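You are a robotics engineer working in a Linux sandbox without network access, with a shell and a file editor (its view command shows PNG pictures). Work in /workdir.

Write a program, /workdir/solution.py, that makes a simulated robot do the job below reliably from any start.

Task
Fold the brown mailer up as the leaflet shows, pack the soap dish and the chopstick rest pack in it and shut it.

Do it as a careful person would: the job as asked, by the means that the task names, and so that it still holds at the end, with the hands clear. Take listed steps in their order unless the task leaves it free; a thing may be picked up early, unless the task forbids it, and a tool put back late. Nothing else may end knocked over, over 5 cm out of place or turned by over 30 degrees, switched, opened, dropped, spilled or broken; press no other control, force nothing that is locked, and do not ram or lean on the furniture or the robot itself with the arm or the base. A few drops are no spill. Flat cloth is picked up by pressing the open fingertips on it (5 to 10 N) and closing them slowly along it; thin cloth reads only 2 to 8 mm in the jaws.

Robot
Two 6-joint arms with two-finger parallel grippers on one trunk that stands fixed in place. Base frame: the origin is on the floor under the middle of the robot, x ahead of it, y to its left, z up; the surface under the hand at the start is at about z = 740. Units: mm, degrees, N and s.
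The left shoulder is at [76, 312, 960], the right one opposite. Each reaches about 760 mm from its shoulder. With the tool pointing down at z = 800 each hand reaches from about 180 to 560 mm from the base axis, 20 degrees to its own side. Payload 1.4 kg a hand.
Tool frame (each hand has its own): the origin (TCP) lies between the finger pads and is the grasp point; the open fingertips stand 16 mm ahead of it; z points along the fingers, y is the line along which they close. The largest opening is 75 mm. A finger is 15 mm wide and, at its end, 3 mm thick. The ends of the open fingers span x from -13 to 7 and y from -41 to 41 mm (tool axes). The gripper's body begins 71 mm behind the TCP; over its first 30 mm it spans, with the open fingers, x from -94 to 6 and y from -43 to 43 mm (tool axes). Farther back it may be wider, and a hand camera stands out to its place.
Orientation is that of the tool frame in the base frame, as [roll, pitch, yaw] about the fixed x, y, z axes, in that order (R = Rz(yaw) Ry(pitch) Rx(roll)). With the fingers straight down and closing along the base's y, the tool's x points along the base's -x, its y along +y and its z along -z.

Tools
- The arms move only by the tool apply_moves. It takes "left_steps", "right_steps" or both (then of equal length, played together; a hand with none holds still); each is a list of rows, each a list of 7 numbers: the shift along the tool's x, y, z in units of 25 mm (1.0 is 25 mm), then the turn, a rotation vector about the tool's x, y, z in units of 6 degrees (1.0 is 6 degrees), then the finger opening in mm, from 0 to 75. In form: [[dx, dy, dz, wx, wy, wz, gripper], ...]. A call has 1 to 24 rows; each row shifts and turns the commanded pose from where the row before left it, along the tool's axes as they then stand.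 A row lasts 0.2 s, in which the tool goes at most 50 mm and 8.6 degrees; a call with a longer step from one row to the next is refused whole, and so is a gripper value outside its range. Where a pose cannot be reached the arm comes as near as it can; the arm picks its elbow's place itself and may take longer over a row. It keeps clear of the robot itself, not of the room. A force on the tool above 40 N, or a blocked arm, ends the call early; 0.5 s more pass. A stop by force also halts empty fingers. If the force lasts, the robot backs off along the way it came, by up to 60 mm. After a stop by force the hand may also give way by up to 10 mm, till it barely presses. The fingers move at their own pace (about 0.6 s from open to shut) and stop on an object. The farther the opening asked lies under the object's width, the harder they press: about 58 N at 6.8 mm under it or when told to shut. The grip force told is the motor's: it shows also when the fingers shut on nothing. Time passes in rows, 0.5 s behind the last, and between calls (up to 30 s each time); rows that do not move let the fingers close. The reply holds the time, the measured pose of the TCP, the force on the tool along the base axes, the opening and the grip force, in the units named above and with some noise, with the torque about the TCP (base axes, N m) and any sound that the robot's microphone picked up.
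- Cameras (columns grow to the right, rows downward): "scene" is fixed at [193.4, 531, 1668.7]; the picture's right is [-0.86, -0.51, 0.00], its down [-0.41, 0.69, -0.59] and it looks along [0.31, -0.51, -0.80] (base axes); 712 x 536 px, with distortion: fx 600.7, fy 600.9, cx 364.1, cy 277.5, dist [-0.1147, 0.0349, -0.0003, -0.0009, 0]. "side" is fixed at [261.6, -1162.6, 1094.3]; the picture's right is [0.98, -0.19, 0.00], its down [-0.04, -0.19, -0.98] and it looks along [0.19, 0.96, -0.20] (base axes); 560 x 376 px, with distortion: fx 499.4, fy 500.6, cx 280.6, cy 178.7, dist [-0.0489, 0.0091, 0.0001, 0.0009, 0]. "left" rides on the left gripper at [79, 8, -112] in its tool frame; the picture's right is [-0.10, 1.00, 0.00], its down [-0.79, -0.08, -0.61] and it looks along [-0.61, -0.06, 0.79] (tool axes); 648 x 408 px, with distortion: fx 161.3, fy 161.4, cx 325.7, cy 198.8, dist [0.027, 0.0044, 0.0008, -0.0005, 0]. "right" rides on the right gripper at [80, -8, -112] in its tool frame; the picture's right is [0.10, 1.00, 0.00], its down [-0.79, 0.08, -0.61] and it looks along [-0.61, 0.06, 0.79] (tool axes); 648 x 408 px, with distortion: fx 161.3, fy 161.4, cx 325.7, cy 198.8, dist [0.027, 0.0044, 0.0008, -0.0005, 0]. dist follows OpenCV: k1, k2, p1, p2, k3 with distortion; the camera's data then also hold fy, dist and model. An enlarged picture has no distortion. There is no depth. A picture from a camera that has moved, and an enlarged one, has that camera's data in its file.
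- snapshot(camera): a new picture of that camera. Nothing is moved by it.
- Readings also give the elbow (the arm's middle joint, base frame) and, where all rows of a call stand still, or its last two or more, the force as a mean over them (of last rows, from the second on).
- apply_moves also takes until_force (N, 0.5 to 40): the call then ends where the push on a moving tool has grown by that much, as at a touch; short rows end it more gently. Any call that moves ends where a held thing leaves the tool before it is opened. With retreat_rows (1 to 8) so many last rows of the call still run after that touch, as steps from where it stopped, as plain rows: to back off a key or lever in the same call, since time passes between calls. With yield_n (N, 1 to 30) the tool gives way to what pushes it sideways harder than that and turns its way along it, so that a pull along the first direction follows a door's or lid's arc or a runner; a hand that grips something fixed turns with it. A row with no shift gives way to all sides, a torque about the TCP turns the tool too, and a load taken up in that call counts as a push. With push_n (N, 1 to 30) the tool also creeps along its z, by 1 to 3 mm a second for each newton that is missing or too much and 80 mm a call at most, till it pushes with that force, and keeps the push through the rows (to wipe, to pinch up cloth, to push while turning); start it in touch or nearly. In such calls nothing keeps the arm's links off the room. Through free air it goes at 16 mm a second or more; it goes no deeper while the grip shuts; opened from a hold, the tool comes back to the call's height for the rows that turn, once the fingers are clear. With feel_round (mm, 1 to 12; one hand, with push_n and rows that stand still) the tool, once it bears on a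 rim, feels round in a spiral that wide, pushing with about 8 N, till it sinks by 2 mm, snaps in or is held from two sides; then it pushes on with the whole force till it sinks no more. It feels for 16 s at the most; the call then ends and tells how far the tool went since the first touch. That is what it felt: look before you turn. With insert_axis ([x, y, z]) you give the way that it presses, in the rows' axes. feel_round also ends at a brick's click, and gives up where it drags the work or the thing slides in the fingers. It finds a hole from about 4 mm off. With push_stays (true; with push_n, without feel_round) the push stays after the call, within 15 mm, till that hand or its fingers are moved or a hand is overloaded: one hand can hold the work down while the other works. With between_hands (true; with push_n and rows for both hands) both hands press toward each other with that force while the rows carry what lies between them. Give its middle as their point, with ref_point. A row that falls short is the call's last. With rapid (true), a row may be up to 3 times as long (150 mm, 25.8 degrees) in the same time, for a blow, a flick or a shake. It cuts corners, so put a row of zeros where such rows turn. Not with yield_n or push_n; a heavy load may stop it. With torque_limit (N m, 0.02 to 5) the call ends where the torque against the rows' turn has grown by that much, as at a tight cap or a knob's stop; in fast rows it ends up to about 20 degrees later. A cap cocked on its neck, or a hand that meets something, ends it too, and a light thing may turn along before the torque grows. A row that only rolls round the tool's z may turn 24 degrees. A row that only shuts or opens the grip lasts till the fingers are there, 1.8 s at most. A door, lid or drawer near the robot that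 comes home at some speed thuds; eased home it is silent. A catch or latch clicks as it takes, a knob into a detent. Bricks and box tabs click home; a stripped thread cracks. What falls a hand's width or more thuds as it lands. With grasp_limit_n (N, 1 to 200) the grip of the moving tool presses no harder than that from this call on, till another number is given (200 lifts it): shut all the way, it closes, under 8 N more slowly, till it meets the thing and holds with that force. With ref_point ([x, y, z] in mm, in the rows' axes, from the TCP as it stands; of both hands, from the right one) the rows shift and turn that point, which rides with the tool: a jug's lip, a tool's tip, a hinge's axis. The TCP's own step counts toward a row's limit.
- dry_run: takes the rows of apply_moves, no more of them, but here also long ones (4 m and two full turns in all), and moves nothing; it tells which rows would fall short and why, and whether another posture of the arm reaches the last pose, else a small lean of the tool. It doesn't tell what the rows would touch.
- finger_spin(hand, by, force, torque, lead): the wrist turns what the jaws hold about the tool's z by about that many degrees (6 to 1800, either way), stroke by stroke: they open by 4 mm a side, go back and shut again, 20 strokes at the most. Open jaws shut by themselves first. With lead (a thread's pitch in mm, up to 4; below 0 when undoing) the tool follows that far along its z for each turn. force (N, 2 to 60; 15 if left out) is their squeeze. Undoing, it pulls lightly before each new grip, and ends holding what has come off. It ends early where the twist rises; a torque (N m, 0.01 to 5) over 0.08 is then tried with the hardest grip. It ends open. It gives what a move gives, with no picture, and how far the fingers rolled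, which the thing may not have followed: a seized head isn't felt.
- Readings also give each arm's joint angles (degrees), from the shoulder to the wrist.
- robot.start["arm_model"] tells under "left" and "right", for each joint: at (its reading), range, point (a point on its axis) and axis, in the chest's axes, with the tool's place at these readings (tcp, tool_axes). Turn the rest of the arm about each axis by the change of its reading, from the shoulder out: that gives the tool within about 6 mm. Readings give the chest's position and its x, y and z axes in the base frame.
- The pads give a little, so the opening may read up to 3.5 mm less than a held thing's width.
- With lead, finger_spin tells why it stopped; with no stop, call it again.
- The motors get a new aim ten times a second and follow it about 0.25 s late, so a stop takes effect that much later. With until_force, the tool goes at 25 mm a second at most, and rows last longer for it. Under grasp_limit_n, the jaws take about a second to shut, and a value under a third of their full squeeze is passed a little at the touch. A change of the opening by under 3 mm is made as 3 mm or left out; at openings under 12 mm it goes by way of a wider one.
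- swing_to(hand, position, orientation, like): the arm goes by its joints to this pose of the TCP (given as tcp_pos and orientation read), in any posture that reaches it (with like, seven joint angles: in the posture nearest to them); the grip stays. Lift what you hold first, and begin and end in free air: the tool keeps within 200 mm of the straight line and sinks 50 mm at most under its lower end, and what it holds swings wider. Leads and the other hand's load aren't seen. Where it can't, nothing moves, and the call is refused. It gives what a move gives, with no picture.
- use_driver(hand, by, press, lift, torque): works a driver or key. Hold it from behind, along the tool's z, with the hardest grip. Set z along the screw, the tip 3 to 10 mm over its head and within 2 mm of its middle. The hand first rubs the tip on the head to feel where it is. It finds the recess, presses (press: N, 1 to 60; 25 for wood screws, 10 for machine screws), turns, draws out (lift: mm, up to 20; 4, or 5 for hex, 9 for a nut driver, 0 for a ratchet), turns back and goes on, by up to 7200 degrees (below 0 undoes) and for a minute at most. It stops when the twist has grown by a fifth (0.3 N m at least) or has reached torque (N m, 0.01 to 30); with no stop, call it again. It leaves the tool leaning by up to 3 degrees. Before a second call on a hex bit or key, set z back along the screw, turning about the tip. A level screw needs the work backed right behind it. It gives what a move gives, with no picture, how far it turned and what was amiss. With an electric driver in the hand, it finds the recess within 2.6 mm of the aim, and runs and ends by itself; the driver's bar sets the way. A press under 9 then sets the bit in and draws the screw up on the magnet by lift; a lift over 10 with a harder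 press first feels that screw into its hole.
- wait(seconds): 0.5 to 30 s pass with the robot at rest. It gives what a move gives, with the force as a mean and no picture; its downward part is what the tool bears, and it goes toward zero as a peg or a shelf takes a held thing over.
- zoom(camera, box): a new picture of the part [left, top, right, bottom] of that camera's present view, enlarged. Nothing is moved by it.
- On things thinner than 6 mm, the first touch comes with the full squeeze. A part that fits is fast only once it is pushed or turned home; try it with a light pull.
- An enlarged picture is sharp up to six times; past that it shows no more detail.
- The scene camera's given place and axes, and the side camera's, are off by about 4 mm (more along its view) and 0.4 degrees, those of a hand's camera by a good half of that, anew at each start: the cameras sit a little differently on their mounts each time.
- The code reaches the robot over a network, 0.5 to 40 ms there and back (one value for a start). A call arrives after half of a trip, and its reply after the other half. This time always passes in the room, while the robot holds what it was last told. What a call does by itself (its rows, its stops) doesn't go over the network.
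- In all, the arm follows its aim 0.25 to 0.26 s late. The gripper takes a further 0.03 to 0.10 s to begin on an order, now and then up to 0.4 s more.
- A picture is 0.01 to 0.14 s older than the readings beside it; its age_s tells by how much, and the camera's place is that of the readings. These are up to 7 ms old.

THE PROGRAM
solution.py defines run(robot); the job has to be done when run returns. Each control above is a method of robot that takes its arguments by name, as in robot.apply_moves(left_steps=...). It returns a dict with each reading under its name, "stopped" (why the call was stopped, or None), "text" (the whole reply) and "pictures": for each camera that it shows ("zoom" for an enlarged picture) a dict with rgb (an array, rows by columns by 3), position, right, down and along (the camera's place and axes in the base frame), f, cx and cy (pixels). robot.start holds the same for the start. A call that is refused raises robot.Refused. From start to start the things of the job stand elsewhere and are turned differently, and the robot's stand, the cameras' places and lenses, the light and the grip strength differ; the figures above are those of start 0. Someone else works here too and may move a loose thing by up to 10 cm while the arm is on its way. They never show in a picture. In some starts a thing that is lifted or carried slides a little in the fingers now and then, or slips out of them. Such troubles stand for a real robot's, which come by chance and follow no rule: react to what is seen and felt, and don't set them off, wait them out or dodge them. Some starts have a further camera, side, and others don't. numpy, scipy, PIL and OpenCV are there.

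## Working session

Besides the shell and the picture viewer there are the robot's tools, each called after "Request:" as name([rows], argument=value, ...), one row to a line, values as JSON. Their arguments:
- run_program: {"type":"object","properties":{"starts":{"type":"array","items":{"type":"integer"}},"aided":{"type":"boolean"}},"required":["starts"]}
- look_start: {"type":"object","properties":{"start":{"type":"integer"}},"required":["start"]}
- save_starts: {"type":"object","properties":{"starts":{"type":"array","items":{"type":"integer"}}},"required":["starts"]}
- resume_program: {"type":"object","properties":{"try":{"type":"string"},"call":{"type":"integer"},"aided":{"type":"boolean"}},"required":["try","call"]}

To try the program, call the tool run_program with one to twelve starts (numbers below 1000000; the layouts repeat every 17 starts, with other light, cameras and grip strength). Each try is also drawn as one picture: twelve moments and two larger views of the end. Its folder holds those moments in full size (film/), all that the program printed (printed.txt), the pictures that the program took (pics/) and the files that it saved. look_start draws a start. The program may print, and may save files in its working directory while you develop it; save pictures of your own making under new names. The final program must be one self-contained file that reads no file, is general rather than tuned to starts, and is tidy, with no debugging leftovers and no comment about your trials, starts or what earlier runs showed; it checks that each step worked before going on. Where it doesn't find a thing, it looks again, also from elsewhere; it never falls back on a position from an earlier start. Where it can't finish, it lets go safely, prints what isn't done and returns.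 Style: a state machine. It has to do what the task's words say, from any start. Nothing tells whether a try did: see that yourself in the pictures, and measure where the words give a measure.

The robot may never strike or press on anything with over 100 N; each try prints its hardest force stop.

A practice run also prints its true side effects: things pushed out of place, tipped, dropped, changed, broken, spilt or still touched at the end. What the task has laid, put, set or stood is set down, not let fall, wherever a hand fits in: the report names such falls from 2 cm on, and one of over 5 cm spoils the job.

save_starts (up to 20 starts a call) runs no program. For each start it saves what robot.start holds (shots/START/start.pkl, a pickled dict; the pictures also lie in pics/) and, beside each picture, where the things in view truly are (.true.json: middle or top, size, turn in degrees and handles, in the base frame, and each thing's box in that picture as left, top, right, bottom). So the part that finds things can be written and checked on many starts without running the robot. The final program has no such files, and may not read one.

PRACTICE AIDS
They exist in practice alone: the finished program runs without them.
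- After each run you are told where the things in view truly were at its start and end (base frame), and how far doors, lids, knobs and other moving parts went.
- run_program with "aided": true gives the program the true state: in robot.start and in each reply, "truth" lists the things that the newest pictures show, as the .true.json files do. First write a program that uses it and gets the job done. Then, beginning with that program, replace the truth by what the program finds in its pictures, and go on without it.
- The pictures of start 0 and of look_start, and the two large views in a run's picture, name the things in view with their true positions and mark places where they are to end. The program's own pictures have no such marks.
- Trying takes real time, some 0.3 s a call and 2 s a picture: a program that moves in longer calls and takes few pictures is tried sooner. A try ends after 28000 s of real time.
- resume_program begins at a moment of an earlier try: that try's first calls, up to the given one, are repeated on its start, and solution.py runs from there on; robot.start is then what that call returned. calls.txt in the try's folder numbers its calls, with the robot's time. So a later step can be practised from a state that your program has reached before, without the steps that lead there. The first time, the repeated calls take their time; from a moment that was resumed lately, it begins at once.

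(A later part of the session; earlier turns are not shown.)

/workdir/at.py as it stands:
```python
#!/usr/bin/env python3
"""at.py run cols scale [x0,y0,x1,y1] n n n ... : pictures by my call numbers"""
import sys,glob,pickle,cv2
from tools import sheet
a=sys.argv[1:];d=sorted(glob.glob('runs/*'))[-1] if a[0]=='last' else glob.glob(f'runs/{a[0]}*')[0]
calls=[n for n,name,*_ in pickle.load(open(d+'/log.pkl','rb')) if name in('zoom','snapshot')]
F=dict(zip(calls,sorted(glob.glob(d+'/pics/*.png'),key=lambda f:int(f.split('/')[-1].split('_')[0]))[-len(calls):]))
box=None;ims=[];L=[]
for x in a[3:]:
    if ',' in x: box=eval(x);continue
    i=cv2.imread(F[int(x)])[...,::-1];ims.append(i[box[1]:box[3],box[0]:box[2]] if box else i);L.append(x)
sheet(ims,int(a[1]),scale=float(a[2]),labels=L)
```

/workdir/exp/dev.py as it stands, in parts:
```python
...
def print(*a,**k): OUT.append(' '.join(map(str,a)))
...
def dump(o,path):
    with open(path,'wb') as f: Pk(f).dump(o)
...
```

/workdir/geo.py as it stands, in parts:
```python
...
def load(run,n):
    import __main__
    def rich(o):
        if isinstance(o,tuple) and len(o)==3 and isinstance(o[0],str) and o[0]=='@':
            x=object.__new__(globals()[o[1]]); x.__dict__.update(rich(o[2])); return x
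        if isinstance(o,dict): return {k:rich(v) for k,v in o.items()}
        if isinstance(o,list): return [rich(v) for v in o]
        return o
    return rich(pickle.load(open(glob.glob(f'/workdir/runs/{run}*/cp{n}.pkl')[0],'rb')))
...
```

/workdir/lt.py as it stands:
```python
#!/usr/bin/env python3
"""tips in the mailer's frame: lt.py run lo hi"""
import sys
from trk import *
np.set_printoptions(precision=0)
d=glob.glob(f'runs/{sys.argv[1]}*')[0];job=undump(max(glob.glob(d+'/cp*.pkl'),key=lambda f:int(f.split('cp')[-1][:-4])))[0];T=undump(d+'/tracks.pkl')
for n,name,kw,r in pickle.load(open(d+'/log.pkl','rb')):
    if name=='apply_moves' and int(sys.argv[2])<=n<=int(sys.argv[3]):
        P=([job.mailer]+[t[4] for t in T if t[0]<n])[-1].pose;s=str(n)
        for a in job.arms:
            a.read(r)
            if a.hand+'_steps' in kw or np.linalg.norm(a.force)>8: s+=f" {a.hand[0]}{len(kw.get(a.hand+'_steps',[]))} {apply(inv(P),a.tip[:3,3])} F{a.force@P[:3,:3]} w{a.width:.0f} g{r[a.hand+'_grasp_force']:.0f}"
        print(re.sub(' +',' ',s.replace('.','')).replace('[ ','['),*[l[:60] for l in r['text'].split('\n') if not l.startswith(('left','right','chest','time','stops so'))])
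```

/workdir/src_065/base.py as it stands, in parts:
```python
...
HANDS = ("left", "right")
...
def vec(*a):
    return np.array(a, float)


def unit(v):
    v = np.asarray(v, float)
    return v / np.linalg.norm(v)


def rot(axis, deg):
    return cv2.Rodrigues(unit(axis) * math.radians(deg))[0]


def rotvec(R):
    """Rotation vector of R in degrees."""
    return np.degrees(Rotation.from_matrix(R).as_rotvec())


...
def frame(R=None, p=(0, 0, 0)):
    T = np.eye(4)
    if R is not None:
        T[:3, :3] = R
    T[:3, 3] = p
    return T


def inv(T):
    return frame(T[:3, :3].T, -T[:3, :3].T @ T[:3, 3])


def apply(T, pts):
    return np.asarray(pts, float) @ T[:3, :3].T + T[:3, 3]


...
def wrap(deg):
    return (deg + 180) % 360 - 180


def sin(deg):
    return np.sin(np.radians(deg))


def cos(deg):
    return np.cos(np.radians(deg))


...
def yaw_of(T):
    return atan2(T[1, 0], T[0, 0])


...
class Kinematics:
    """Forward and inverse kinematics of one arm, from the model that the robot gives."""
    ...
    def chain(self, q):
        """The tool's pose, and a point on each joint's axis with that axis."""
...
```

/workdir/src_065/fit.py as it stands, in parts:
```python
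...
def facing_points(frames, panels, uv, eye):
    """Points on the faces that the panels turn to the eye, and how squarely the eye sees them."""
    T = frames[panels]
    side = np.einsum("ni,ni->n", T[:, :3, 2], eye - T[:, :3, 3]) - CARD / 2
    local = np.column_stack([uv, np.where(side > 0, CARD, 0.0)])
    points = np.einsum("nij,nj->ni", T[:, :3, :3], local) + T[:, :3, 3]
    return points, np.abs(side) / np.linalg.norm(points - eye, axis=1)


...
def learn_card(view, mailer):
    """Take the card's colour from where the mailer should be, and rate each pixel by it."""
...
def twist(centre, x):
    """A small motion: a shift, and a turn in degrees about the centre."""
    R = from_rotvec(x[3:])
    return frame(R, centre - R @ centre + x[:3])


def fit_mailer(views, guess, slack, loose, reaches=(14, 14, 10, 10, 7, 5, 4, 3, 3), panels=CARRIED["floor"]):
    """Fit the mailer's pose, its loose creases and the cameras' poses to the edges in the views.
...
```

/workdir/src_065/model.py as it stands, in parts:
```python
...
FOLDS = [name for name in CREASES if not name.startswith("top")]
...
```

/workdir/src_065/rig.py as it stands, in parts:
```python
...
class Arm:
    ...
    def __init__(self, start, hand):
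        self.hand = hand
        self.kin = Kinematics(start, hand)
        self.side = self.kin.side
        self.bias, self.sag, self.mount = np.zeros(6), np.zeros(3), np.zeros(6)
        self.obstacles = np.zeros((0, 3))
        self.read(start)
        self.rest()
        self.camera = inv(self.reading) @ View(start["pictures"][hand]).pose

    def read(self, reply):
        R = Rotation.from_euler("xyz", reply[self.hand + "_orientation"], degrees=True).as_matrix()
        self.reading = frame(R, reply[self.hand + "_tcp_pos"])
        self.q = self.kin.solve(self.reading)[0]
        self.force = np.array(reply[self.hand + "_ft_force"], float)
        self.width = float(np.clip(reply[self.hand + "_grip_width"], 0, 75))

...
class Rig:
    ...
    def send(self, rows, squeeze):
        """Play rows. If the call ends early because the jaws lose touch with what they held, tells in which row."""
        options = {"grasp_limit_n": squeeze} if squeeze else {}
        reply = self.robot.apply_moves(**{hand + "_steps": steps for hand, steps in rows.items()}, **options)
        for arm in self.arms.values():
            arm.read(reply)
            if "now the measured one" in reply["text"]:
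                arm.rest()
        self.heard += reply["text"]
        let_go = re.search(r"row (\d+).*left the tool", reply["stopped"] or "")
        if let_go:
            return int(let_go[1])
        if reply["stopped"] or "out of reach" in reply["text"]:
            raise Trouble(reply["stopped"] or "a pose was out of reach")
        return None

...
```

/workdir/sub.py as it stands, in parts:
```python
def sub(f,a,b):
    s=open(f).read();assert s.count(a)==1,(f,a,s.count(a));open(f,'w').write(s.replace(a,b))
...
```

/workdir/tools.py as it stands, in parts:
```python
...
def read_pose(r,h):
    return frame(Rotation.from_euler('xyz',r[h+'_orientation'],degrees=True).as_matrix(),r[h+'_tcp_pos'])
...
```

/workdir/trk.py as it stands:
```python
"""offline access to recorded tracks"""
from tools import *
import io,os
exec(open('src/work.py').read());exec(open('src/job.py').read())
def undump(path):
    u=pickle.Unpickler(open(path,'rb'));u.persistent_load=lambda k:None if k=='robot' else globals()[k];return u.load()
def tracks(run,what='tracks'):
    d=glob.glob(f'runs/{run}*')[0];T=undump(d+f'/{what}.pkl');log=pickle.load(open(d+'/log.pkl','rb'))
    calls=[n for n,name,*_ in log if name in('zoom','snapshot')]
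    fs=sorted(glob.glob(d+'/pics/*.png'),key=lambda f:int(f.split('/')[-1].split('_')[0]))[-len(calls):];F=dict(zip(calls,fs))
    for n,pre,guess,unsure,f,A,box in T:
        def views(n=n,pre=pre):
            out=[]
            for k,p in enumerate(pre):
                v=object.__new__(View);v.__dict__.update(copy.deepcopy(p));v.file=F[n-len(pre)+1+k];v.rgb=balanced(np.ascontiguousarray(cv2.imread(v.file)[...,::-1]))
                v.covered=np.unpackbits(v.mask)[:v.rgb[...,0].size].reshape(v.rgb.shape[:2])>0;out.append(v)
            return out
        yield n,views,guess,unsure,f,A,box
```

```bash
cd /workdir && cat > t14.py <<'E'
from trk import *
D=pickle.load(open('cal.pkl','rb'))
D={k.split('start')[1]:v for k,v in D.items()}
def solve(S,pose,t,start,cams,pin=False,scale=(.7,.2),pr={},fixedpr=(4,.4),verbose=False):
    K={h:Kinematics(start,h) for h in HANDS}
    P=dict(bias=[2.5]*6,sag=[1.5]*3,mount=[2]*3+[.25]*3,base=[1e-3]*6,scale=[1e-3]*6,fric=[1e-3]*6);P.update(pr)
    ap=np.concatenate(list(P.values()));n=len(ap);cuts=np.cumsum([len(v) for v in P.values()])[:-1]
    fx=[v.name for v,q in S if q is None]
    T0=frame(rot(Z,t['yaw']),(*t['centre'][:2],740))@inv(pose) if pin else np.eye(4);p0=T0@pose
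    prior=np.r_[ap,ap,[.3,.3,.3,.01,.01,.3] if pin else [30,30,1,.01,.01,10],([fixedpr[0]]*3+[fixedpr[1]]*3)*len(fx)]
    prevq={}
    dirs=[]
    for v,q in S:
        if q is not None:
            pq=prevq.get(v.name,K[v.name].solve(read_pose(start,v.name))[0]);dirs.append(np.sign(q-pq));prevq[v.name]=q
        else: dirs.append(None)
    def mis(x):
        sh=twist(p0[:3,3],x[2*n:2*n+6])@T0;out=[]
        for (v,q),dr in zip(S,dirs):
            if q is not None:
                i=HANDS.index(v.name);a=dict(zip(P,np.split(x[i*n:i*n+n],cuts)));k=K[v.name]
                _,pts,ax=k.chain(q);hand=pts[5]+80*k.side*ax[5];lev=np.einsum('ni,ni->n',np.cross(hand-pts[1:4],-Z),ax[1:4])/1000
                e=a['bias']+np.r_[0,a['sag']*lev,0,0]+a['scale']*(q-vec(30,40,100,50,90,0))/100+a['fric']*dr
                cam=twist(pts[0],a['base'])@k.chain(q+e)[0]@twist(cams[v.name][:3,3],a['mount'])@cams[v.name];c=v.pivot;s=np.repeat(scale,3)
            else:
                j=2*n+6+6*fx.index(v.name);cam=twist(v.pivot,x[j:j+6])@v.given;c=pose[:3,3];s=np.repeat([.3,.3],3)
            g=sh@v.pose@inv(cam);out.append(np.r_[apply(g,c)-c,rotvec(g[:3,:3])]/s)
        return np.r_[x/prior,np.concatenate(out)]
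    x=np.zeros(len(prior));m=mis(x);J=np.array([mis(d)-m for d in np.eye(len(x))*.01]).T*100
    for _ in range(5): x=x-np.linalg.lstsq(J,mis(x),rcond=None)[0]
    r=mis(x);R=r[len(x):].reshape(-1,6)[:-len(fx)]*np.repeat(scale,3)
    err=(twist(p0[:3,3],x[2*n:2*n+6])@p0);ev=r@r+np.linalg.slogdet(J.T@J)[1]+2*np.log(prior).sum()+2*len(R)*3*np.log(scale[0]*scale[1])
    return dict(x=x,n=n,cuts=cuts,pc=r[:len(x)]@r[:len(x)],rms=np.sqrt((R**2).mean(0)),e=np.r_[err[:2,3]-t['centre'][:2],wrap(yaw_of(err)-t['yaw'])],ev=ev,R=R)
if __name__=='__main__':
  for k,d in D.items():
    for pin in (0,1):
        o=solve(*d,pin=pin);n=o['n']
        print(k,pin,'e',o['e'],'prior%.0f'%o['pc'],'rms',np.round(o['rms'][:3],1),(o['rms'][3:]*10).round(),o['x'][2*n+6:] if pin else '')
E
python3 t14.py
```

```text
12 0 e [-1.3  3.9  0.4] prior18 rms [0.5 0.4 0.7] [2. 1. 2.] 
12 1 e [-0.2  0.2  0.1] prior21 rms [0.6 0.5 0.7] [2. 1. 2.] [ 1.6 -3.2 -1.1  0.1 -0.3 -0.1 -1.6 -0.6 -1.4 -0.2  0.1 -0.2]
0 0 e [0.1 3.4 0.9] prior9 rms [0.3 0.5 0.7] [1. 1. 2.] 
0 1 e [0.1 0.1 0.6] prior12 rms [0.5 0.5 0.7] [1. 1. 2.] [-2.2 -0.4  0.3 -0.   0.2  0.3  3.   0.3 -0.3  0.   0.  -0.2]
15 0 e [-0.6  5.2  1.1] prior32 rms [0.5 0.4 0.6] [2. 1. 3.] 
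15 1 e [-0.1  0.3  0.7] prior39 rms [0.8 0.8 0.6] [2. 1. 3.] [-2.3  1.6 -0.   0.2  0.2  0.3  1.7 -0.7 -0.  -0.   0.   0.4]
3 0 e [-9.3  4.6  1.6] prior58 rms [0.9 1.4 0.7] [1. 1. 2.] 
3 1 e [-0.7  0.1  0.9] prior65 rms [1.5 2.3 0.8] [2. 2. 2.] [-8.7  0.2  2.1  0.   0.5  0.4 -7.4 -1.1  0.2 -0.1  0.1  0.3]
7 0 e [-1.9  1.6  0.2] prior15 rms [0.3 0.5 0.3] [2. 1. 1.] 
7 1 e [-0.2  0.   0.1] prior16 rms [0.3 0.7 0.3] [2. 1. 1.] [ 2.9 -3.2  2.4  0.  -0.1 -0.2 -0.5  2.4  0.5  0.   0.2  0. ]
14 0 e [-17.9  -6.2  -1. ] prior34 rms [0.4 0.7 0.8] [2. 2. 3.] 
14 1 e [-1.6 -0.1 -0.1] prior87 rms [1.8 2.9 0.7] [3. 3. 3.] [-3.7  2.4  5.9 -0.4  0.1 -0.1  0.5 -1.2 -1.2  0.1  0.2 -0. ]
2 0 e [4.8 3.3 0.3] prior17 rms [0.3 0.6 0.4] [2. 2. 1.] 
2 1 e [0.6 0.3 0.2] prior27 rms [0.6 0.9 0.6] [2. 3. 1.] [ 2.7 -0.2 -1.4 -0.2 -0.2  0.3  2.  -3.1  0.5 -0.1 -0.1  0.1]
9 0 e [-2.9  1.   1.1] prior23 rms [0.5 0.5 0.6] [2. 2. 1.] 
9 1 e [-0.3 -0.1  1. ] prior34 rms [0.6 0.8 0.6] [2. 2. 1.] [ 1.2  1.7 -4.8 -0.2  0.2  0.3 -2.  -1.5 -0.1 -0.   0.2  0.1]
```

```bash
cd /workdir && cat > t15.py <<'E'
from t14 import *
from multiprocessing import Pool
V={'now':{},'basexyz':dict(base=[5,5,5,1e-3,1e-3,1e-3]),'baserot':dict(base=[1e-3]*3+[1,1,1e-3]),'base':dict(base=[5,5,5,1,1,1e-3]),'scale':dict(scale=[1.5]*6),'fric':dict(fric=[.3]*6),'mount':dict(mount=[6]*3+[1]*3),'sc+fr':dict(scale=[1.5]*6,fric=[.3]*6),'all':dict(scale=[1.5]*6,fric=[.3]*6,base=[5,5,5,1,1,1e-3])}
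def f(k):
    o=[solve(*d,pin=1,pr=V[k],scale=(.5,.15)) for d in D.values()];u=[solve(*d,pin=0,pr=V[k],scale=(.5,.15)) for d in D.values()]
    return k,np.round([x['ev'] for x in o]).astype(int),np.round(np.mean([x['rms'] for x in o],0),2).tolist(),np.round([np.hypot(*x['e'][:2]) for x in u])
with Pool(4) as p:
    for r in p.map(f,V): print(*r)
E
time OMP_NUM_THREADS=1 python3 t15.py; nproc
```

```text
now [110  82 185 474  60 735 149 121] [0.76, 1.07, 0.57, 0.18, 0.17, 0.2] [ 4.  4.  6. 13.  3. 19.  6.  4.]
basexyz [107  68 131 104  62 189  65  96] [0.33, 0.41, 0.56, 0.15, 0.12, 0.19] [ 4.  1.  1.  3.  2. 11.  4.  2.]
baserot [117  76 169 445  56 712 152 120] [0.75, 0.95, 0.45, 0.2, 0.17, 0.19] [ 5.  4.  6. 13.  2. 19.  6.  4.]
base [109  64 123 107  62 185  70  96] [0.36, 0.38, 0.38, 0.14, 0.11, 0.18] [ 4.  1.  1.  2.  1. 10.  4.  2.]
scale [103  97 128 226  72 232 150 118] [0.41, 0.44, 0.59, 0.15, 0.17, 0.17] [ 5.  5.  5.  7.  2. 13.  7.  2.]
fric [110  87 160 423  66 509 164 131] [0.6, 0.88, 0.53, 0.14, 0.16, 0.12] [ 4.  3.  5. 13.  1. 19.  7.  3.]
mount [123 103 192 486  73 755 161 132] [0.77, 1.06, 0.56, 0.18, 0.17, 0.2] [ 4.  4.  6. 13.  3. 20.  6.  4.]
sc+fr [121 110 143 228  90 228 163 129] [0.36, 0.38, 0.49, 0.11, 0.15, 0.12] [ 4.  4.  4.  6.  1. 13.  8.  1.]
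all [121  97 123 127 100 139 114 123] [0.17, 0.19, 0.2, 0.07, 0.07, 0.07] [4. 2. 2. 1. 1. 8. 5. 1.]
2
real	0m29.043s
user	0m51.957s
sys	0m0.069s
```

```bash
cd /workdir && python3 - <<'E'
import re
s=open('t14.py').read()
s=s.replace("fric=[1e-3]*6);","fric=[1e-3]*6,link=[1e-3]*3,play=[1e-3]);").replace("+a['fric']*dr","+(a['fric']+a['play'])*dr").replace("@cams[v.name];c=v.pivot","@cams[v.name];cam[:3,3]+=a['link']@np.array([unit(pts[i+1]-pts[i]) for i in (1,2,3)]);c=v.pivot")
open('t14.py','w').write(s)
E
cat > t15.py <<'E'
from t14 import *
from multiprocessing import Pool
b=[5,5,5,.5,.5,1e-3]
V={'link':dict(link=[5]*3),'base':dict(base=b),'base3':dict(base=[3,3,3,.3,.3,1e-3]),'b+link':dict(base=b,link=[2]*3),'b+play':dict(base=b,play=[.2]),'b+fric':dict(base=b,fric=[.12]*6),'b+scale':dict(base=b,scale=[.5]*6),'b+m':dict(base=b,mount=[2]*3+[.6]*3)}
def f(k):
    o=[solve(*d,pin=1,pr=V[k],scale=(.5,.15)) for d in D.values()];u=[solve(*d,pin=0,pr=V[k],scale=(.5,.15)) for d in D.values()]
    if k=='b+fric':
        for s,x in zip(D,o):
            print(s,*[[p for i,p in enumerate(np.split(x['x'][j*x['n']:(j+1)*x['n']],x['cuts'])) if i in(3,5)] for j in (0,1)]) if s in('3','14','2','15') else 0
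    return k,np.round([x['ev'] for x in o]).astype(int),np.round(np.mean([x['rms'] for x in o],0),2).tolist(),np.round([np.hypot(*x['e'][:2]) for x in u])
with Pool(2) as p:
    for r in p.map(f,V): print(*r)
E
time OMP_NUM_THREADS=1 python3 t15.py | sed 's/array//g;s/  */ /g'
```

```text
15 [([ 8.8, -2.5, -0.7, 0.4, -0.3, 0. ]), ([ 0. , 0. , -0. , 0.1, -0. , -0.2])] [([-7. , -1. , 2.8, -0.2, 0.1, -0. ]), ([-0.1, 0. , -0. , 0. , -0. , -0.2])]
3 [([24.1, 2.7, 1.6, 0.2, -0.2, 0. ]), ([-0.1, 0.1, 0. , 0. , -0.1, 0. ])] [([-6.7, -0.9, -0.1, -0. , -0.4, -0. ]), ([-0. , 0. , 0. , -0. , -0.1, -0.1])]
14 [([ 9.5, 4.3, 3.1, 0.4, 0.2, -0. ]), ([-0.2, -0. , 0.1, 0.2, -0. , -0.1])] [([22.1, -0.4, -0.7, -0.3, -0.3, -0. ]), ([-0. , 0. , -0. , 0. , -0.1, 0. ])]
2 [([-2.6, -2.6, 1.7, 0. , -0.2, -0. ]), ([-0. , 0. , -0. , -0.1, 0. , -0.1])] [([-10.8, -0.7, 2.7, -0.2, -0.4, -0. ]), ([-0. , -0. , -0. , 0. , 0. , -0.1])]
link [107 81 177 375 75 516 133 127] [0.54, 0.92, 0.59, 0.17, 0.17, 0.2] [ 4. 3. 5. 12. 4. 21. 6. 5.]
base [105 61 120 103 59 183 66 93] [0.36, 0.39, 0.39, 0.14, 0.11, 0.18] [ 4. 1. 1. 2. 2. 10. 4. 2.]
base3 [101 59 121 136 55 221 66 94] [0.36, 0.43, 0.41, 0.14, 0.11, 0.18] [ 4. 1. 2. 5. 2. 15. 5. 2.]
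b+link [106 62 121 104 61 182 69 90] [0.28, 0.33, 0.36, 0.14, 0.11, 0.18] [ 4. 0. 1. 2. 2. 11. 4. 2.]
b+play [ 96 65 111 109 65 172 69 96] [0.35, 0.38, 0.41, 0.13, 0.11, 0.14] [ 4. 1. 1. 2. 1. 10. 5. 2.]
b+fric [ 95 61 102 110 63 153 77 102] [0.27, 0.33, 0.32, 0.12, 0.1, 0.11] [ 4. 1. 1. 2. 1. 10. 5. 1.]
b+scale [ 94 56 90 95 60 135 69 93] [0.28, 0.29, 0.3, 0.09, 0.08, 0.11] [4. 2. 2. 1. 1. 9. 5. 1.]
b+m [109 67 125 107 64 188 71 97] [0.35, 0.38, 0.39, 0.14, 0.11, 0.19] [ 4. 1. 1. 2. 2. 10. 4. 2.]
real	0m26.844s
user	0m52.570s
sys	0m0.090s
```

```bash
cd /workdir && python3 - <<'E'
s=open('t14.py').read()
s=s.replace("play=[1e-3]);","play=[1e-3],h=[1e-3]*12);").replace("+(a['fric']+a['play'])*dr","+(a['fric']+a['play'])*dr+a['h'][:6]*sin(HN[0]*q)+a['h'][6:]*cos(HN[0]*q)").replace("def solve","HN=[1]\ndef solve")
open('t14.py','w').write(s)
E
cat > t15.py <<'E'
from t14 import *
from multiprocessing import Pool
e=1e-3;b=[15,5,5,e,e,e];B=[15,5,5,.3,.3,e]
V={'b':dict(base=b),'B':dict(base=B),'b+scale':dict(base=b,scale=[.5]*6),'B+scale':dict(base=B,scale=[.5]*6),'b+h1':dict(base=b,h=[.3]*12),'b+h2':dict(base=b,h=[.2]*12),'b+scale+play':dict(base=b,scale=[.5]*6,play=[.1]),'b+scale-sag':dict(base=b,scale=[.5]*6,sag=[e]*3)}
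def f(k):
    HN[0]=2 if 'h2' in k else 1
    o=[solve(*d,pin=1,pr=V[k],scale=(.5,.15)) for d in D.values()];u=[solve(*d,pin=0,pr=V[k],scale=(.5,.15)) for d in D.values()]
    if k=='b+scale+play':
        for s,x in zip(D,o):
            print(s,*[[p for i,p in enumerate(np.split(x['x'][j*x['n']:(j+1)*x['n']],x['cuts'])) if i in(3,4)] for j in (0,1)]) if s in('3','14','2','15') else 0
    return k,np.round([x['ev'] for x in o]).astype(int),np.round(np.mean([x['rms'] for x in o],0),2).tolist(),np.round([np.hypot(*x['e'][:2]) for x in u])
with Pool(2) as p:
    for r in p.map(f,V): print(*r)
E
time OMP_NUM_THREADS=1 python3 t15.py | sed 's/array//g;s/  */ /g'
```

```text
15 [([ 6.6, -2.5, -2.1, 0. , -0. , 0. ]), ([-0.7, 0.1, 0.3, -0.6, 0. , -0.6])] [([-9. , -1.1, 2.6, -0. , -0. , -0. ]), ([-0.7, -0.1, -0.1, -0.3, -0.4, -0.3])]
3 [([24.1, 2.7, 0.7, 0. , -0. , 0. ]), ([-0.8, 0.2, 0.3, -0.4, -0.3, 0.2])] [([-9.7, -0.8, -0.1, -0. , -0. , -0. ]), ([-0.6, 0.2, 0.2, -0.3, 0. , -0.1])]
14 [([8.9, 3.9, 3.3, 0. , 0. , 0. ]), ([-0.5, 0.2, 0.6, -0.9, -0.4, -0.2])] [([21. , -0.4, -2.6, -0. , -0. , -0. ]), ([-1.5, 0.1, 0.2, -0.4, -0.3, -0.1])]
2 [([-2.8, -2.6, 2.3, -0. , -0. , -0. ]), ([-0.6, 0. , 0. , 0. , -0.3, -0.1])] [([-11.9, 0.4, 2.1, -0. , -0. , -0. ]), ([-0.4, -0.2, -0.1, -0.3, -0.1, -0.1])]
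b [111 70 131 83 66 168 65 98] [0.33, 0.39, 0.56, 0.15, 0.12, 0.19] [4. 1. 3. 7. 1. 1. 2. 2.]
B [108 63 120 81 63 162 64 95] [0.35, 0.38, 0.42, 0.14, 0.12, 0.19] [4. 1. 1. 6. 1. 2. 2. 2.]
b+scale [ 99 62 94 78 67 126 69 101] [0.28, 0.3, 0.48, 0.11, 0.09, 0.12] [4. 2. 4. 7. 1. 2. 2. 2.]
B+scale [ 97 57 89 76 64 123 67 97] [0.28, 0.29, 0.33, 0.1, 0.08, 0.11] [4. 1. 2. 6. 2. 1. 2. 2.]
b+h1 [100 63 94 79 68 125 70 101] [0.27, 0.3, 0.47, 0.11, 0.09, 0.12] [4. 2. 4. 7. 1. 2. 2. 2.]
b+h2 [101 62 98 80 70 119 72 101] [0.25, 0.27, 0.44, 0.11, 0.09, 0.11] [4. 2. 4. 7. 1. 2. 2. 2.]
b+scale+play [ 95 66 97 82 72 122 75 104] [0.28, 0.3, 0.47, 0.11, 0.09, 0.11] [4. 2. 4. 7. 1. 2. 2. 2.]
b+scale-sag [ 98 61 93 78 66 127 68 100] [0.29, 0.31, 0.49, 0.11, 0.09, 0.12] [4. 2. 4. 7. 1. 2. 2. 2.]
real	0m33.566s
user	1m6.146s
sys	0m0.079s
```

```bash
cd /workdir && cat > t16.py <<'E'
from trk import *
from multiprocessing import Pool
def f(s):
    d=f'runs/067_start{s}';log={n:r for n,nm,k,r in pickle.load(open(d+'/log.pkl','rb')) if nm=='apply_moves'}
    job,_,_=undump(d+'/cp25.pkl');out=[];seen=set()
    for n,views,guess,unsure,m,A,box in tracks(f'067_start{s}'):
        if n in seen or m.quality<.8: continue
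        seen.add(n);r=log[max(k for k in log if k<n)];V=views()
        for v in V:
            learn_card(v,m)
            if v.name in HANDS: v.doubt=np.diag(np.repeat([6,2.],3)**2)
        g=fit_mailer(V,m,[5,5,.3,.2,.2,2],{k:1.5 for k in FOLDS},(14,10,7,5,4,3,3))
        for v in V:
            if v.name in HANDS and np.linalg.norm(v.pivot-m.pose[:3,3])<300:
                out.append((n,v.name,job.rig.arms[v.name].kin.solve(read_pose(r,v.name))[0],inv(job.mailer.pose)@v.pose,apply(inv(job.mailer.pose),v.pivot),v.offset))
    return s,out
with Pool(2) as p: pickle.dump(dict(p.map(f,['3','14','15','9'])),open('val.pkl','wb'))
E
time OMP_NUM_THREADS=1 python3 t16.py; python3 - <<'E'
s=open('/workdir/t14.py').read()
s=s.replace("verbose=False):","val=None):").replace("def mis(x):","def mis(x,S=S,dirs=dirs):")
s=s.replace("    return dict(x=x,","""    VR=None
    if val:
        import types
        S2=[(types.SimpleNamespace(name=h,pose=pose@P,pivot=apply(pose,pv)),q) for _,h,q,P,pv,_ in val]
        VR=mis(x,S2,[np.zeros(6)]*len(S2))[len(x):].reshape(-1,6)*np.repeat(scale,3)
    return dict(VR=VR,x=x,""")
open('/workdir/t14.py','w').write(s)
E
cat > t15.py <<'E'
from t14 import *
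from multiprocessing import Pool
VAL=pickle.load(open('val.pkl','rb'))
e=1e-3;b=[15,4,4,e,e,e];B=[15,4,4,.3,.3,e]
V={'old':{},'B':dict(base=B),'B+scale':dict(base=B,scale=[.5]*6),'B+scale-sag':dict(base=B,scale=[.5]*6,sag=[e]*3),'b+scale-sag':dict(base=b,scale=[.5]*6,sag=[e]*3),'B+h1':dict(base=B,h=[.3]*12,sag=[.7]*3),'B+scale+play':dict(base=B,scale=[.5]*6,play=[.1],sag=[.7]*3)}
def f(k):
    u=[solve(*D[s],pr=V[k],scale=(.5,.15),val=VAL[s])['VR'] for s in VAL]
    return k,*[np.percentile(np.linalg.norm(x[:,:3],axis=1),(50,90)) for x in u],np.median(np.vstack(u)[:,:3],0),np.percentile(np.linalg.norm(np.vstack(u)[:,3:],axis=1),(50,90))
with Pool(2) as p:
    for r in p.map(f,V): print(*r)
E
OMP_NUM_THREADS=1 python3 t15.py
```

```text
old [4.7 7.2] [1.7 3.5] [2.5 3.8] [2. 3.] [-0.9  0.1 -0.4] [0.6 1.5]
B [4.5 6.6] [1.8 3.1] [2.1 3.2] [1.9 2.9] [-0.7  0.2 -0.2] [0.5 1.5]
B+scale [4.6 6.4] [1.6 3.4] [2.1 3.2] [2.1 3. ] [-1.  -0.  -0.1] [0.6 1.6]
B+scale-sag [4.3 6.3] [1.6 3.2] [2.1 3.2] [1.9 3. ] [-0.8 -0.1 -0.1] [0.6 1.6]
b+scale-sag [4.7 6.5] [1.6 3.2] [2.1 3.4] [2.  2.9] [-1.   0.  -0.1] [0.6 1.6]
B+h1 [4.3 6.3] [1.5 3.2] [2.1 3.2] [1.9 3.1] [-0.9 -0.1 -0.1] [0.6 1.6]
B+scale+play [4.4 6.4] [2.1 3.3] [2.  2.9] [1.9 2.7] [-0.8  0.  -0. ] [0.6 1.6]
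real	0m32.259s
user	0m56.497s
sys	0m2.894s
```

```bash
cd /workdir && cat > t17.py <<'E'
from t14 import *
VAL=pickle.load(open('val.pkl','rb'));e=1e-3
for s in ('3','14'):
  o=solve(*D[s],pr=dict(base=[15,4,4,.3,.3,e],scale=[.5]*6,sag=[e]*3),scale=(.5,.15),val=VAL[s])
  for h in HANDS:
    for lo,hi in ((0,120),(120,260),(440,1000)):
        R=np.array([r for r,v in zip(o['VR'],VAL[s]) if v[1]==h and lo<=v[0]<hi])
        if len(R): print(s,h,lo,len(R),np.median(R,0),R.std(0)[:3])
  for v,q in D[s][0]:
    if q is None: print(v.name,v.offset,v.given[:3,3],v.given[:3,2])
E
python3 t17.py; ./at.py 067_start3 2 0.8 23 24
```

```text
3 left 0 8 [-1.7 -0.5 -0.8  0.5  0.5 -1.1] [2.  0.7 0.9]
3 left 120 8 [-1.4 -2.  -1.4  0.4  0.5 -1.4] [1.  0.8 0.6]
3 left 440 37 [-3.  -0.1 -1.8  0.4  0.8 -1.8] [1.8 1.1 1.3]
3 right 0 9 [-4.6 -0.3 -0.1  0.3  0.3 -1. ] [0.7 1.8 1. ]
3 right 120 8 [-7.   0.3 -0.1  0.2  0.3 -1.4] [0.4 0.4 0.3]
3 right 440 36 [-4.4  0.9  1.2  0.2  0.5 -1.2] [1.5 1.  1.2]
scene [-1.   6.   2.1  0.2  0.1 -0.1] [  95.9  720.  1546.5] [ 0.2 -0.6 -0.8]
side [ 2.9  5.1 -0.5 -0.1 -0.1 -0. ] [  90.4 1307.2 1253.3] [ 0.2 -0.9 -0.3]
14 left 120 9 [-0.5 -0.4  0.3  0.1  0.1  0.2] [1.3 0.7 0.5]
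14 left 440 13 [ 1.1  0.   0.6 -0.2 -0.   0.2] [0.6 0.3 0.5]
14 right 120 16 [ 0.1  1.9 -0.2  0.  -0.1  0.1] [2.5 0.8 0.7]
14 right 440 13 [ 0.9  1.3  1.2  0.2  0.1 -0.1] [1.2 1.3 1.6]
scene [-0.   1.5  4.4 -0.6 -0.   0.1] [ 175.8  527.  1656.9] [ 0.2 -0.5 -0.8]
side [ 7.  -4.6 -0.5  0.   0.3  0.1] [ -53.3  797.2 1071.8] [ 0.6 -0.8 -0.2]
```

View /workdir/pics/m.png

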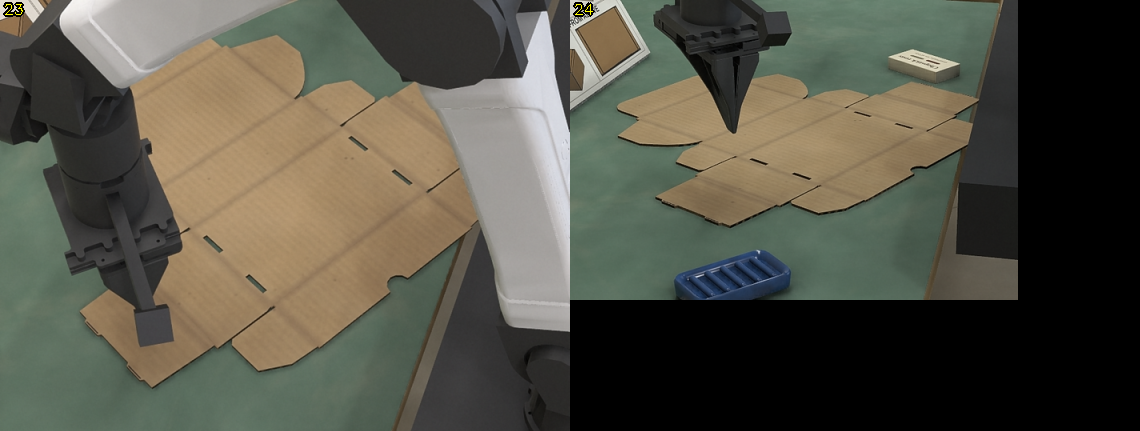

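```bash
cd /workdir && cat > t18.py <<'E'
from t14 import *
VAL=pickle.load(open('val.pkl','rb'))
for s in VAL:
    job,_,_=undump(f'runs/067_start{s}/cp25.pkl');v=[v for v,q in D[s][0] if v.name=='scene'][0]
    B=twist(v.pivot,job.rig.fixed['scene'].offset)@v.given@inv(v.pose)@D[s][1];G=inv(B)@job.mailer.pose
    VAL[s]=[(n,h,q,G@P,apply(G,pv),o) for n,h,q,P,pv,o in VAL[s]]
pickle.dump(VAL,open('val2.pkl','wb'))
E
python3 t18.py; sed -i 's/val.pkl/val2.pkl/' t15.py; OMP_NUM_THREADS=1 python3 t15.py
```

```text
old [3.4 6.8] [1.8 3.5] [2.  3.7] [1.9 3. ] [-0.6  0.4 -0.1] [0.5 0.9]
B [2.9 4.6] [1.7 3.1] [1.6 3. ] [1.7 2.8] [-0.4  0.6 -0.1] [0.4 0.8]
B+scale [3.1 4.6] [1.9 3.4] [1.5 2.9] [1.8 3. ] [-0.6  0.5  0. ] [0.5 0.9]
B+scale-sag [2.8 4.2] [1.8 3.3] [1.5 2.9] [1.7 3.1] [-0.6  0.5  0.1] [0.5 0.8]
b+scale-sag [3.2 4.8] [1.9 3.5] [1.6 3.3] [1.9 2.9] [-0.7  0.5  0.1] [0.5 0.9]
B+h1 [2.8 4.3] [1.8 3.4] [1.5 2.9] [1.7 3.1] [-0.6  0.5  0.1] [0.5 0.8]
B+scale+play [2.8 4.4] [2.  3.3] [1.5 2.9] [1.6 2.7] [-0.5  0.6  0.1] [0.5 0.8]
```

```bash
cd /workdir && cat sub.py && python3 - <<'E'
from sub import *
sub('rig','''        self.bias, self.sag, self.mount = np.zeros(6), np.zeros(3), np.zeros(6)
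''','''        self.bias, self.gain, self.mount, self.stand = np.zeros(6), np.zeros(6), np.zeros(6), np.eye(4)
''')
E
./lt.py 067_start3 238 256 | cut -c1-140; ls runs/067_start3/film
```

```text
def sub(f,a,b):
    s=open(f).read();assert s.count(a)==1,(f,a,s.count(a));open(f,'w').write(s.replace(a,b))
def between(f,a,b,new):
    s=open(f).read();i=s.index(a);j=s.index(b,i+1) if b else len(s);open(f,'w').write(s[:i]+new+s[j:])
239 l12 [31 -125 14] F[0 0 0] w22 g0 r12 [-30 13 2] F[-0 3 20] w0 g41
240 l1 [31 -124 14] F[-0 -1 0] w22 g0 r0 [-30 12 2] F[1 5 21] w0 g41
241 l1 [34 -124 13] F[-2 0 -2] w22 g0 r0 [-30 12 2] F[1 3 21] w0 g41
242 l1 [33 -124 13] F[-3 -1 -3] w22 g0 r0 [-30 12 2] F[1 3 21] w0 g41
243 l24 [34 -14 39] F[-1 -1 8] w0 g40 r0 [-30 12 2] F[0 5 21] w0 g41
244 l3 [40 -30 23] F[-2 -2 9] w0 g40 r0 [-30 12 2] F[2 4 20] w0 g40
245 l0 [40 -30 23] F[-2 -2 8] w0 g39 r9 [-33 6 40] F[1 0 -2] w0 g41
246 l0 [40 -30 22] F[-1 -2 8] w0 g41 r11 [-36 290 8] F[4 -1 2] w0 g40
247 l4 [47 -20 -2] F[-0 -6 14] w0 g40
248 l0 [47 -20 -2] F[-1 -6 15] w0 g40 r1 [-36 290 8] F[2 0 0] w0 g41
249 l0 [47 -20 -2] F[-1 -6 14] w0 g40 r1 [-36 289 6] F[2 -2 1] w0 g40
250 l0 [47 -20 -2] F[-1 -6 14] w0 g39 r1 [-33 287 6] F[-2 2 -1] w0 g41
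251 l0 [47 -20 -2] F[-0 -5 13] w0 g40 r24 [-29 90 117] F[5 0 1] w0 g41
252 l0 [47 -20 -2] F[0 -5 12] w0 g40 r21 [-15 21 0] F[4 6 19] w0 g41
254 l0 [47 -20 -2] F[-0 -3 13] w0 g40 r4 [-15 21 2] F[-1 1 11] w0 g41
255 l16 [45 -20 3] F[0 0 1] w0 g40 r0 [-15 21 1] F[0 1 11] w0 g41
256 l5 [45 -23 1] F[1 1 5] w0 g40 r0 [-15 21 1] F[1 1 12] w0 g41
00_0s.png
01_64s.png
02_169s.png
03_465s.png
04_600s.png
05_872s.png
06_1206s.png
07_1240s.png
08_1257s.png
09_1292s.png
10_1309s.png
11_1315s.pngTraceback (most recent call last):
  File "<stdin>", line 2, in <module>
  File "/workdir/sub.py", line 2, in sub
    s=open(f).read();assert s.count(a)==1,(f,a,s.count(a));open(f,'w').write(s.replace(a,b))
      ~~~~^^^
FileNotFoundError: [Errno 2] No such file or directory: 'rig'
```

```bash
cd /workdir && ./lt.py 067_start3 423 434 | cut -c1-100; echo; grep -A1 "==raise_walls" runs/067_start{9,15,14}/out.txt | cut -c1-150; cat lt.py | head -20; ./at.py 067_start3 3 0.6 235 259 262
```

```text
423 l1 [31 -125 14] F[1 1 1] w22 g0 r0 [-31 11 2] F[-0 4 21] w0 g41
424 l1 [33 -125 14] F[0 0 -1] w22 g0 r0 [-31 11 2] F[1 4 20] w0 g41
425 l1 [33 -125 14] F[-0 -0 -0] w22 g0 r0 [-31 11 2] F[-0 4 20] w0 g41
426 l24 [34 -15 51] F[3 -3 3] w22 g0 r0 [-30 11 2] F[-0 4 20] w0 g40
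427 l11 [42 -30 23] F[-1 -1 9] w0 g45 r0 [-30 11 2] F[0 4 20] w0 g41
428 r9 [-34 5 39] F[-5 -1 -2] w0 g40
429 r11 [-37 290 7] F[5 -2 2] w0 g41
430 l4 [44 -19 11] F[-1 -7 16] w0 g45
431 l0 [44 -19 11] F[-2 -6 17] w0 g45 r1 [-38 289 7] F[-1 -1 1] w0 g41
432 l0 [44 -19 11] F[-1 -5 17] w0 g45 r1 [-35 288 6] F[-1 1 -0] w0 g41
433 l0 [44 -19 11] F[-0 -5 16] w0 g44 r1 [-32 287 5] F[-2 1 -3] w0 g41
434 l0 [44 -19 11] F[-1 -6 18] w0 g45 r24 [-33 95 115] F[-1 3 0] w0 g41

runs/067_start9/out.txt:==raise_walls 234
runs/067_start9/out.txt-[263] q.85 box 405,-30,-1 back=92 front=91 beL=-36 feL=-22 lid=-20 beR=-36 feR=-22 tuck=28 
--
runs/067_start15/out.txt:==raise_walls 250
runs/067_start15/out.txt-[279] q.84 box 362,-31,-7 back=91 front=90 beL=-35 feL=-18 lid=-22 beR=-34 feR=-18 tuck=23 BAD feL:-14/-18 feR:-25/-18
--
runs/067_start14/out.txt:==raise_walls 339
runs/067_start14/out.txt-[368] q.82 box 408,41,-172 back=91 front=89 beL=-33 feL=-16 lid=-20 beR=-33 feR=-16 tuck=29 BAD pose[390.8  34.8]-173
#!/usr/bin/env python3
"""tips in the mailer's frame: lt.py run lo hi"""
import sys
from trk import *
np.set_printoptions(precision=0)
d=glob.glob(f'runs/{sys.argv[1]}*')[0];job=undump(max(glob.glob(d+'/cp*.pkl'),key=lambda f:int(f.split('cp')[-1][:-4])))[0];T=undump(d+'/tracks.pkl')
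for n,name,kw,r in pickle.load(open(d+'/log.pkl','rb')):
    if name=='apply_moves' and int(sys.argv[2])<=n<=int(sys.argv[3]):
        P=([job.mailer]+[t[4] for t in T if t[0]<n])[-1].pose;s=str(n)
        for a in job.arms:
            a.read(r)
            if a.hand+'_steps' in kw or np.linalg.norm(a.force)>8: s+=f" {a.hand[0]}{len(kw.get(a.hand+'_steps',[]))} {apply(inv(P),a.tip[:3,3])} F{a.force@P[:3,:3]} w{a.width:.0f} g{r[a.hand+'_grasp_force']:.0f}"
        print(re.sub(' +',' ',s.replace('.','')).replace('[ ','['),*[l[:60] for l in r['text'].split('\n') if not l.startswith(('left','right','chest','time','stops so'))])
```

View /workdir/pics/m.png

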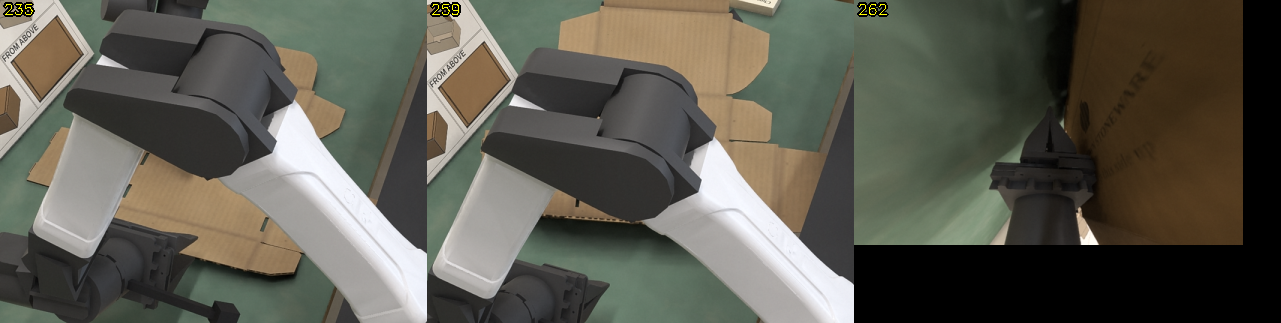

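```bash
cd /workdir && ./lt.py 067_start9 242 255 | cut -c1-90| grep -v " r1 "; echo; ./lt.py 067_start15 258 271 | cut -c1-90 | grep -v " r1 "
```

```text
244 l0 [25 11 2] F[2 5 20] w0 g42 r24 [-38 -13 38] F[1 -2 7] w0 g44
245 l0 [25 11 2] F[-0 3 20] w0 g42 r3 [-39 -22 29] F[0 -0 10] w0 g43
246 l9 [28 9 38] F[1 0 -1] w0 g42 r0 [-39 -23 27] F[1 -1 9] w0 g44
247 l11 [35 282 6] F[-1 1 2] w0 g43 r0 [-39 -24 27] F[1 -1 9] w0 g44
248 r4 [-39 -6 23] F[0 -5 19] w0 g43
249 l1 [34 282 6] F[4 2 -2] w0 g42 r0 [-39 -6 23] F[0 -1 19] w0 g44
250 l1 [33 283 4] F[1 1 1] w0 g43 r0 [-39 -5 22] F[0 -1 18] w0 g44
251 l1 [34 281 5] F[1 -0 -2] w0 g42 r0 [-39 -5 22] F[1 -0 18] w0 g44
252 l24 [28 94 110] F[-1 2 1] w0 g42 r0 [-39 -5 21] F[1 -1 17] w0 g43
253 l21 [29 20 32] F[1 11 26] w0 g42 r0 [-39 -4 20] F[-0 -1 16] w0 g44
255 l4 [28 17 25] F[2 4 17] w0 g42 r0 [-39 -4 19] F[0 -3 16] w0 g44

260 l0 [29 8 3] F[1 3 19] w0 g35 r24 [-33 -13 40] F[1 1 8] w0 g39
261 l0 [29 8 3] F[1 3 20] w0 g35 r3 [-37 -25 28] F[1 -1 8] w0 g39
262 l9 [32 8 41] F[4 -1 -2] w0 g36
263 l12 [35 293 7] F[-0 0 0] w0 g36 r0 [-37 -26 27] F[1 -1 9] w0 g39
264 r4 [-37 -10 23] F[-2 -7 23] w0 g40
265 l1 [34 293 7] F[-1 0 0] w0 g35 r0 [-37 -10 23] F[-1 -5 19] w0 g39
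266 l1 [34 291 8] F[2 1 -0] w0 g35 r0 [-37 -10 23] F[-1 -3 19] w0 g39
267 l1 [34 290 8] F[-0 -1 0] w0 g36 r0 [-37 -10 22] F[-0 -3 19] w0 g39
268 l24 [32 94 113] F[-2 2 1] w0 g36 r0 [-37 -9 21] F[0 -3 17] w0 g40
269 l21 [29 19 33] F[-0 13 28] w0 g35 r0 [-37 -9 21] F[-0 -2 17] w0 g39
271 l4 [29 16 26] F[3 4 16] w0 g36 r0 [-37 -9 20] F[0 -2 17] w0 g39
```

```bash
cd /workdir && grep -h -B1 -A1 "==raise_walls" runs/06[17]_start{9,15,14,0}/out.txt 2>/dev/null| cut -c1-50 | tr '\n' ' '; echo; cut -c1-130 runs/067_start14/out.txt | sed 's/BAD pose.*//;s/ pose.*//' | head -75
```

```text
[234] q.91 box 406,-51,3 front=12  ==raise_walls 234 [263] q.85 box 405,-30,-1 back=92 front=91 beL=-36 -- [255] q.90.90.90 box 355,-62,-6 front=12  ==raise_walls 255 [281] q.82 box 358,-38,-10 back=92 front=88 beL=-3 -- [250] q.89 box 361,-50,-5 front=16  ==raise_walls 250 [279] q.84 box 362,-31,-7 back=91 front=90 beL=-35 -- [339] q.86.86.86 box 406,60,-176 tuck=38 BAD pose[ ==raise_walls 339 [368] q.82 box 408,41,-172 back=91 front=89 beL=-3 -- [217] q.93 box 393,-46,-5 front=12  ==raise_walls 217 [244] q.70 box 394,-22,-9 back=92 front=88 beL=-35 
==survey 0
==clear_table 25
[40] q.91 box 383,3,-116  
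[68] chop [-26. -11.  -1.] .57/.92 .38/.31 .37/.46
[71] chop [-26. -11.  -1.] .56/.92 .38/.32 .38/.46
   ! 87 stopped in row 7 (right hand): the held thing left the tool
TROUBLE 91 the chopstick rest pack is not in the hand clear_table:1391 transfer:1192
==recover 91
[100] q.91 box 383,3,-116  
==clear_table 100
[106] chop [-27. -10.  -1.] .60/.93 .37/.25 .31/.19
[109] chop [-27. -10.  -1.] .60/.93 .37/.26 .31/.19
[134] chop [-32.  -8.  -2.] .58/.97 .38/.25 .32/.16
==place_blank 134
==lift_edges 190
[206] q.88.89.88 box 409,48,-175  
[220] q.89.89.89 box 409,48,-176  
[235] q.89.89.89 box 409,48,-176 tuck=9 
[249] q.89.89.89 box 408,55,-176 tuck=23 
[265] q.88.88.88 box 408,55,-176  
[279] q.87.87.88 box 408,56,-176  
[294] q.88.88.88 box 408,55,-176  
[309] q.88.88.88 box 408,55,-176 front=6 
[323] q.87 box 407,53,-175 front=12 
[339] q.86.86.86 box 406,60,-176 tuck=38 
==raise_walls 339
[368] q.82 box 408,41,-172 back=91 front=89 beL=-33 feL=-16 lid=-20 beR=-33 feR=-16 tuck=29 
==turn_box 368
[380] q.93 box 420,24,-117 back=88 
[391] q.93 box 428,9,-91 back=86 
==lift_side 391
[406] q.94 box 428,11,-92 innerR=9 
[421] q.95 box 429,14,-92 innerR=15 
==fold_ears 421
[438] q.93 box 429,14,-92 back=80 beR=99 
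[455] q.92 box 429,14,-92 front=83 feR=99 
==square_walls 455
[470] q.89 box 437,16,-87 front=90 
[485] q.90 box 434,14,-90 back=92 
==raise_side 485
[502] q.90.78 box 434,14,-90 innerR=17 topR=2 
[507] q.89 box 434,14,-90 outerR=40 
[518] q.87.86 box 434,14,-90 innerR=22 outerR=49 topR=33 
==roll_side 518
   ! 534 heard: click, click
==seat_side 537
[543] q.84 box 435,13,-90 beR=90 feR=90 innerR=98 outerR=90 topR=82 
[553] q.87 box 435,13,-90 innerR=86 topR=93 
==lift_side 553
[569] q.89 box 435,12,-89 innerL=12 
==fold_ears 569
[586] q.76 box 437,12,-90 back=90 beL=97 
[603] q.76 box 437,12,-90 feL=98 BAD feL:86/98
==square_walls 603
==raise_side 603
[620] q.72.59.73.74 box 438,12,-90 innerL=15 
[625] q.75 box 438,12,-90 outerL=40 topL=2 
[636] q.66.60 box 438,12,-90 beL=95 feL=95 outerL=49 topL=45 
==roll_side 636
[665] q.69.51.71.70 box 438,14,-90 beL=90 feL=90 innerL=99 outerL=90 topL=80 BAD beL:83/90 feL:181/90 kneeL:150/179
   ! 674 heard: click, click
   ! 677 stopped in row 2 (right hand): the force on the tool passed its limit at 40 N
TROUBLE 677 stopped in row 2 (right hand): the force on the tool passed its limit  roll_side:1595 hold_and_push:1307
==recover 677
[686] q.82 box 439,15,-90 innerL=97 topL=82 BAD beL:107/90 feL:181/90 kneeL:187/179
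==turn_box 686
==lift_side 686
==fold_ears 686
==square_walls 686
==raise_side 686
==roll_side 686
[715] q.66.50.68.68 box 440,16,-90  BAD beL:106/90 feL:181/90 kneeL:187/179
[744] q.66.50.66.67 box 442,19,-90  BAD beL:106/90 feL:180/90 kneeL:186/179
[770] q.66.50.66.67 box 445,22,-90 innerL=95 topL=84 BAD beL:145/90 feL:181/90 kneeL:187/179
[796] q.69.50.69.69 box 446,24,-89  BAD beL:146/90 feL:181/90 kneeL:186/179
```

```bash
cd /workdir && ./lt.py 067_start14 196 320 | cut -c1-70 | awk '{n=substr($2,2)+0; if(n>1) print}' | tr '\n' ';' | cut -c1-2500
```

```text
197 r3 [2 252 6] F[0 -1 1] w75 g0;201 r24 [-1 251 18] F[-0 1 16] w68 g0;202 r17 [-1 239 88] F[-3 -1 -1] w73 g0;207 r5 [2 253 25] F[2 1 1] w73 g0;212 r3 [2 251 6] F[3 1 2] w73 g0;215 r24 [-1 250 18] F[-1 0 16] w69 g0;216 r17 [-2 238 89] F[1 0 -1] w75 g0;221 r5 [3 252 26] F[3 1 1] w75 g0;226 r3 [1 253 6] F[0 -0 0] w75 g0;230 r24 [1 251 18] F[-1 1 14] w69 g0;231 r17 [-2 239 89] F[1 0 -1] w75 g0;236 r5 [2 252 37] F[1 0 1] w75 g0;241 r4 [2 253 6] F[-1 0 1] w75 g0;244 r24 [-0 239 26] F[3 3 12] w49 g0;245 r22 [-0 238 88] F[-2 0 -2] w75 g0;250 r9 [117 443 193] F[-2 0 0] w75 g0;251 l12 [31 -87 24] F[-0 -0 -1] w75 g0;256 l3 [33 -87 6] F[1 -0 1] w75 g0;260 l24 [29 -86 17] F[-1 1 15] w69 g0;261 l17 [29 -69 87] F[-0 -0 -2] w75 g0;266 l5 [32 -87 25] F[2 -0 1] w75 g0;271 l3 [32 -88 6] F[0 0 1] w75 g0;274 l24 [29 -86 16] F[-2 2 18] w70 g0;275 l17 [29 -68 88] F[0 -1 -1] w75 g0;280 l5 [33 -88 25] F[-0 1 2] w75 g0;285 l4 [32 -88 5] F[1 -0 1] w75 g0;289 l24 [30 -87 17] F[-1 -0 14] w69 g0;290 l17 [28 -68 86] F[-2 1 -0] w75 g0;295 l5 [32 -87 26] F[-1 1 1] w75 g0;300 l4 [32 -88 5] F[-0 -0 1] w75 g0;304 l24 [29 -87 16] F[-3 2 16] w69 g0;305 l17 [28 -68 86] F[1 -0 -2] w75 g0;310 l9 [33 -85 33] F[0 0 3] w75 g0;315 l4 [33 -86 7] F[1 -1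 2] w75 g0;318 l24 [30 -73 27] F[1 -1 12] w58 g0;319 l21 [29 -69 88] F[1 -1 -2] w75 g0;
```

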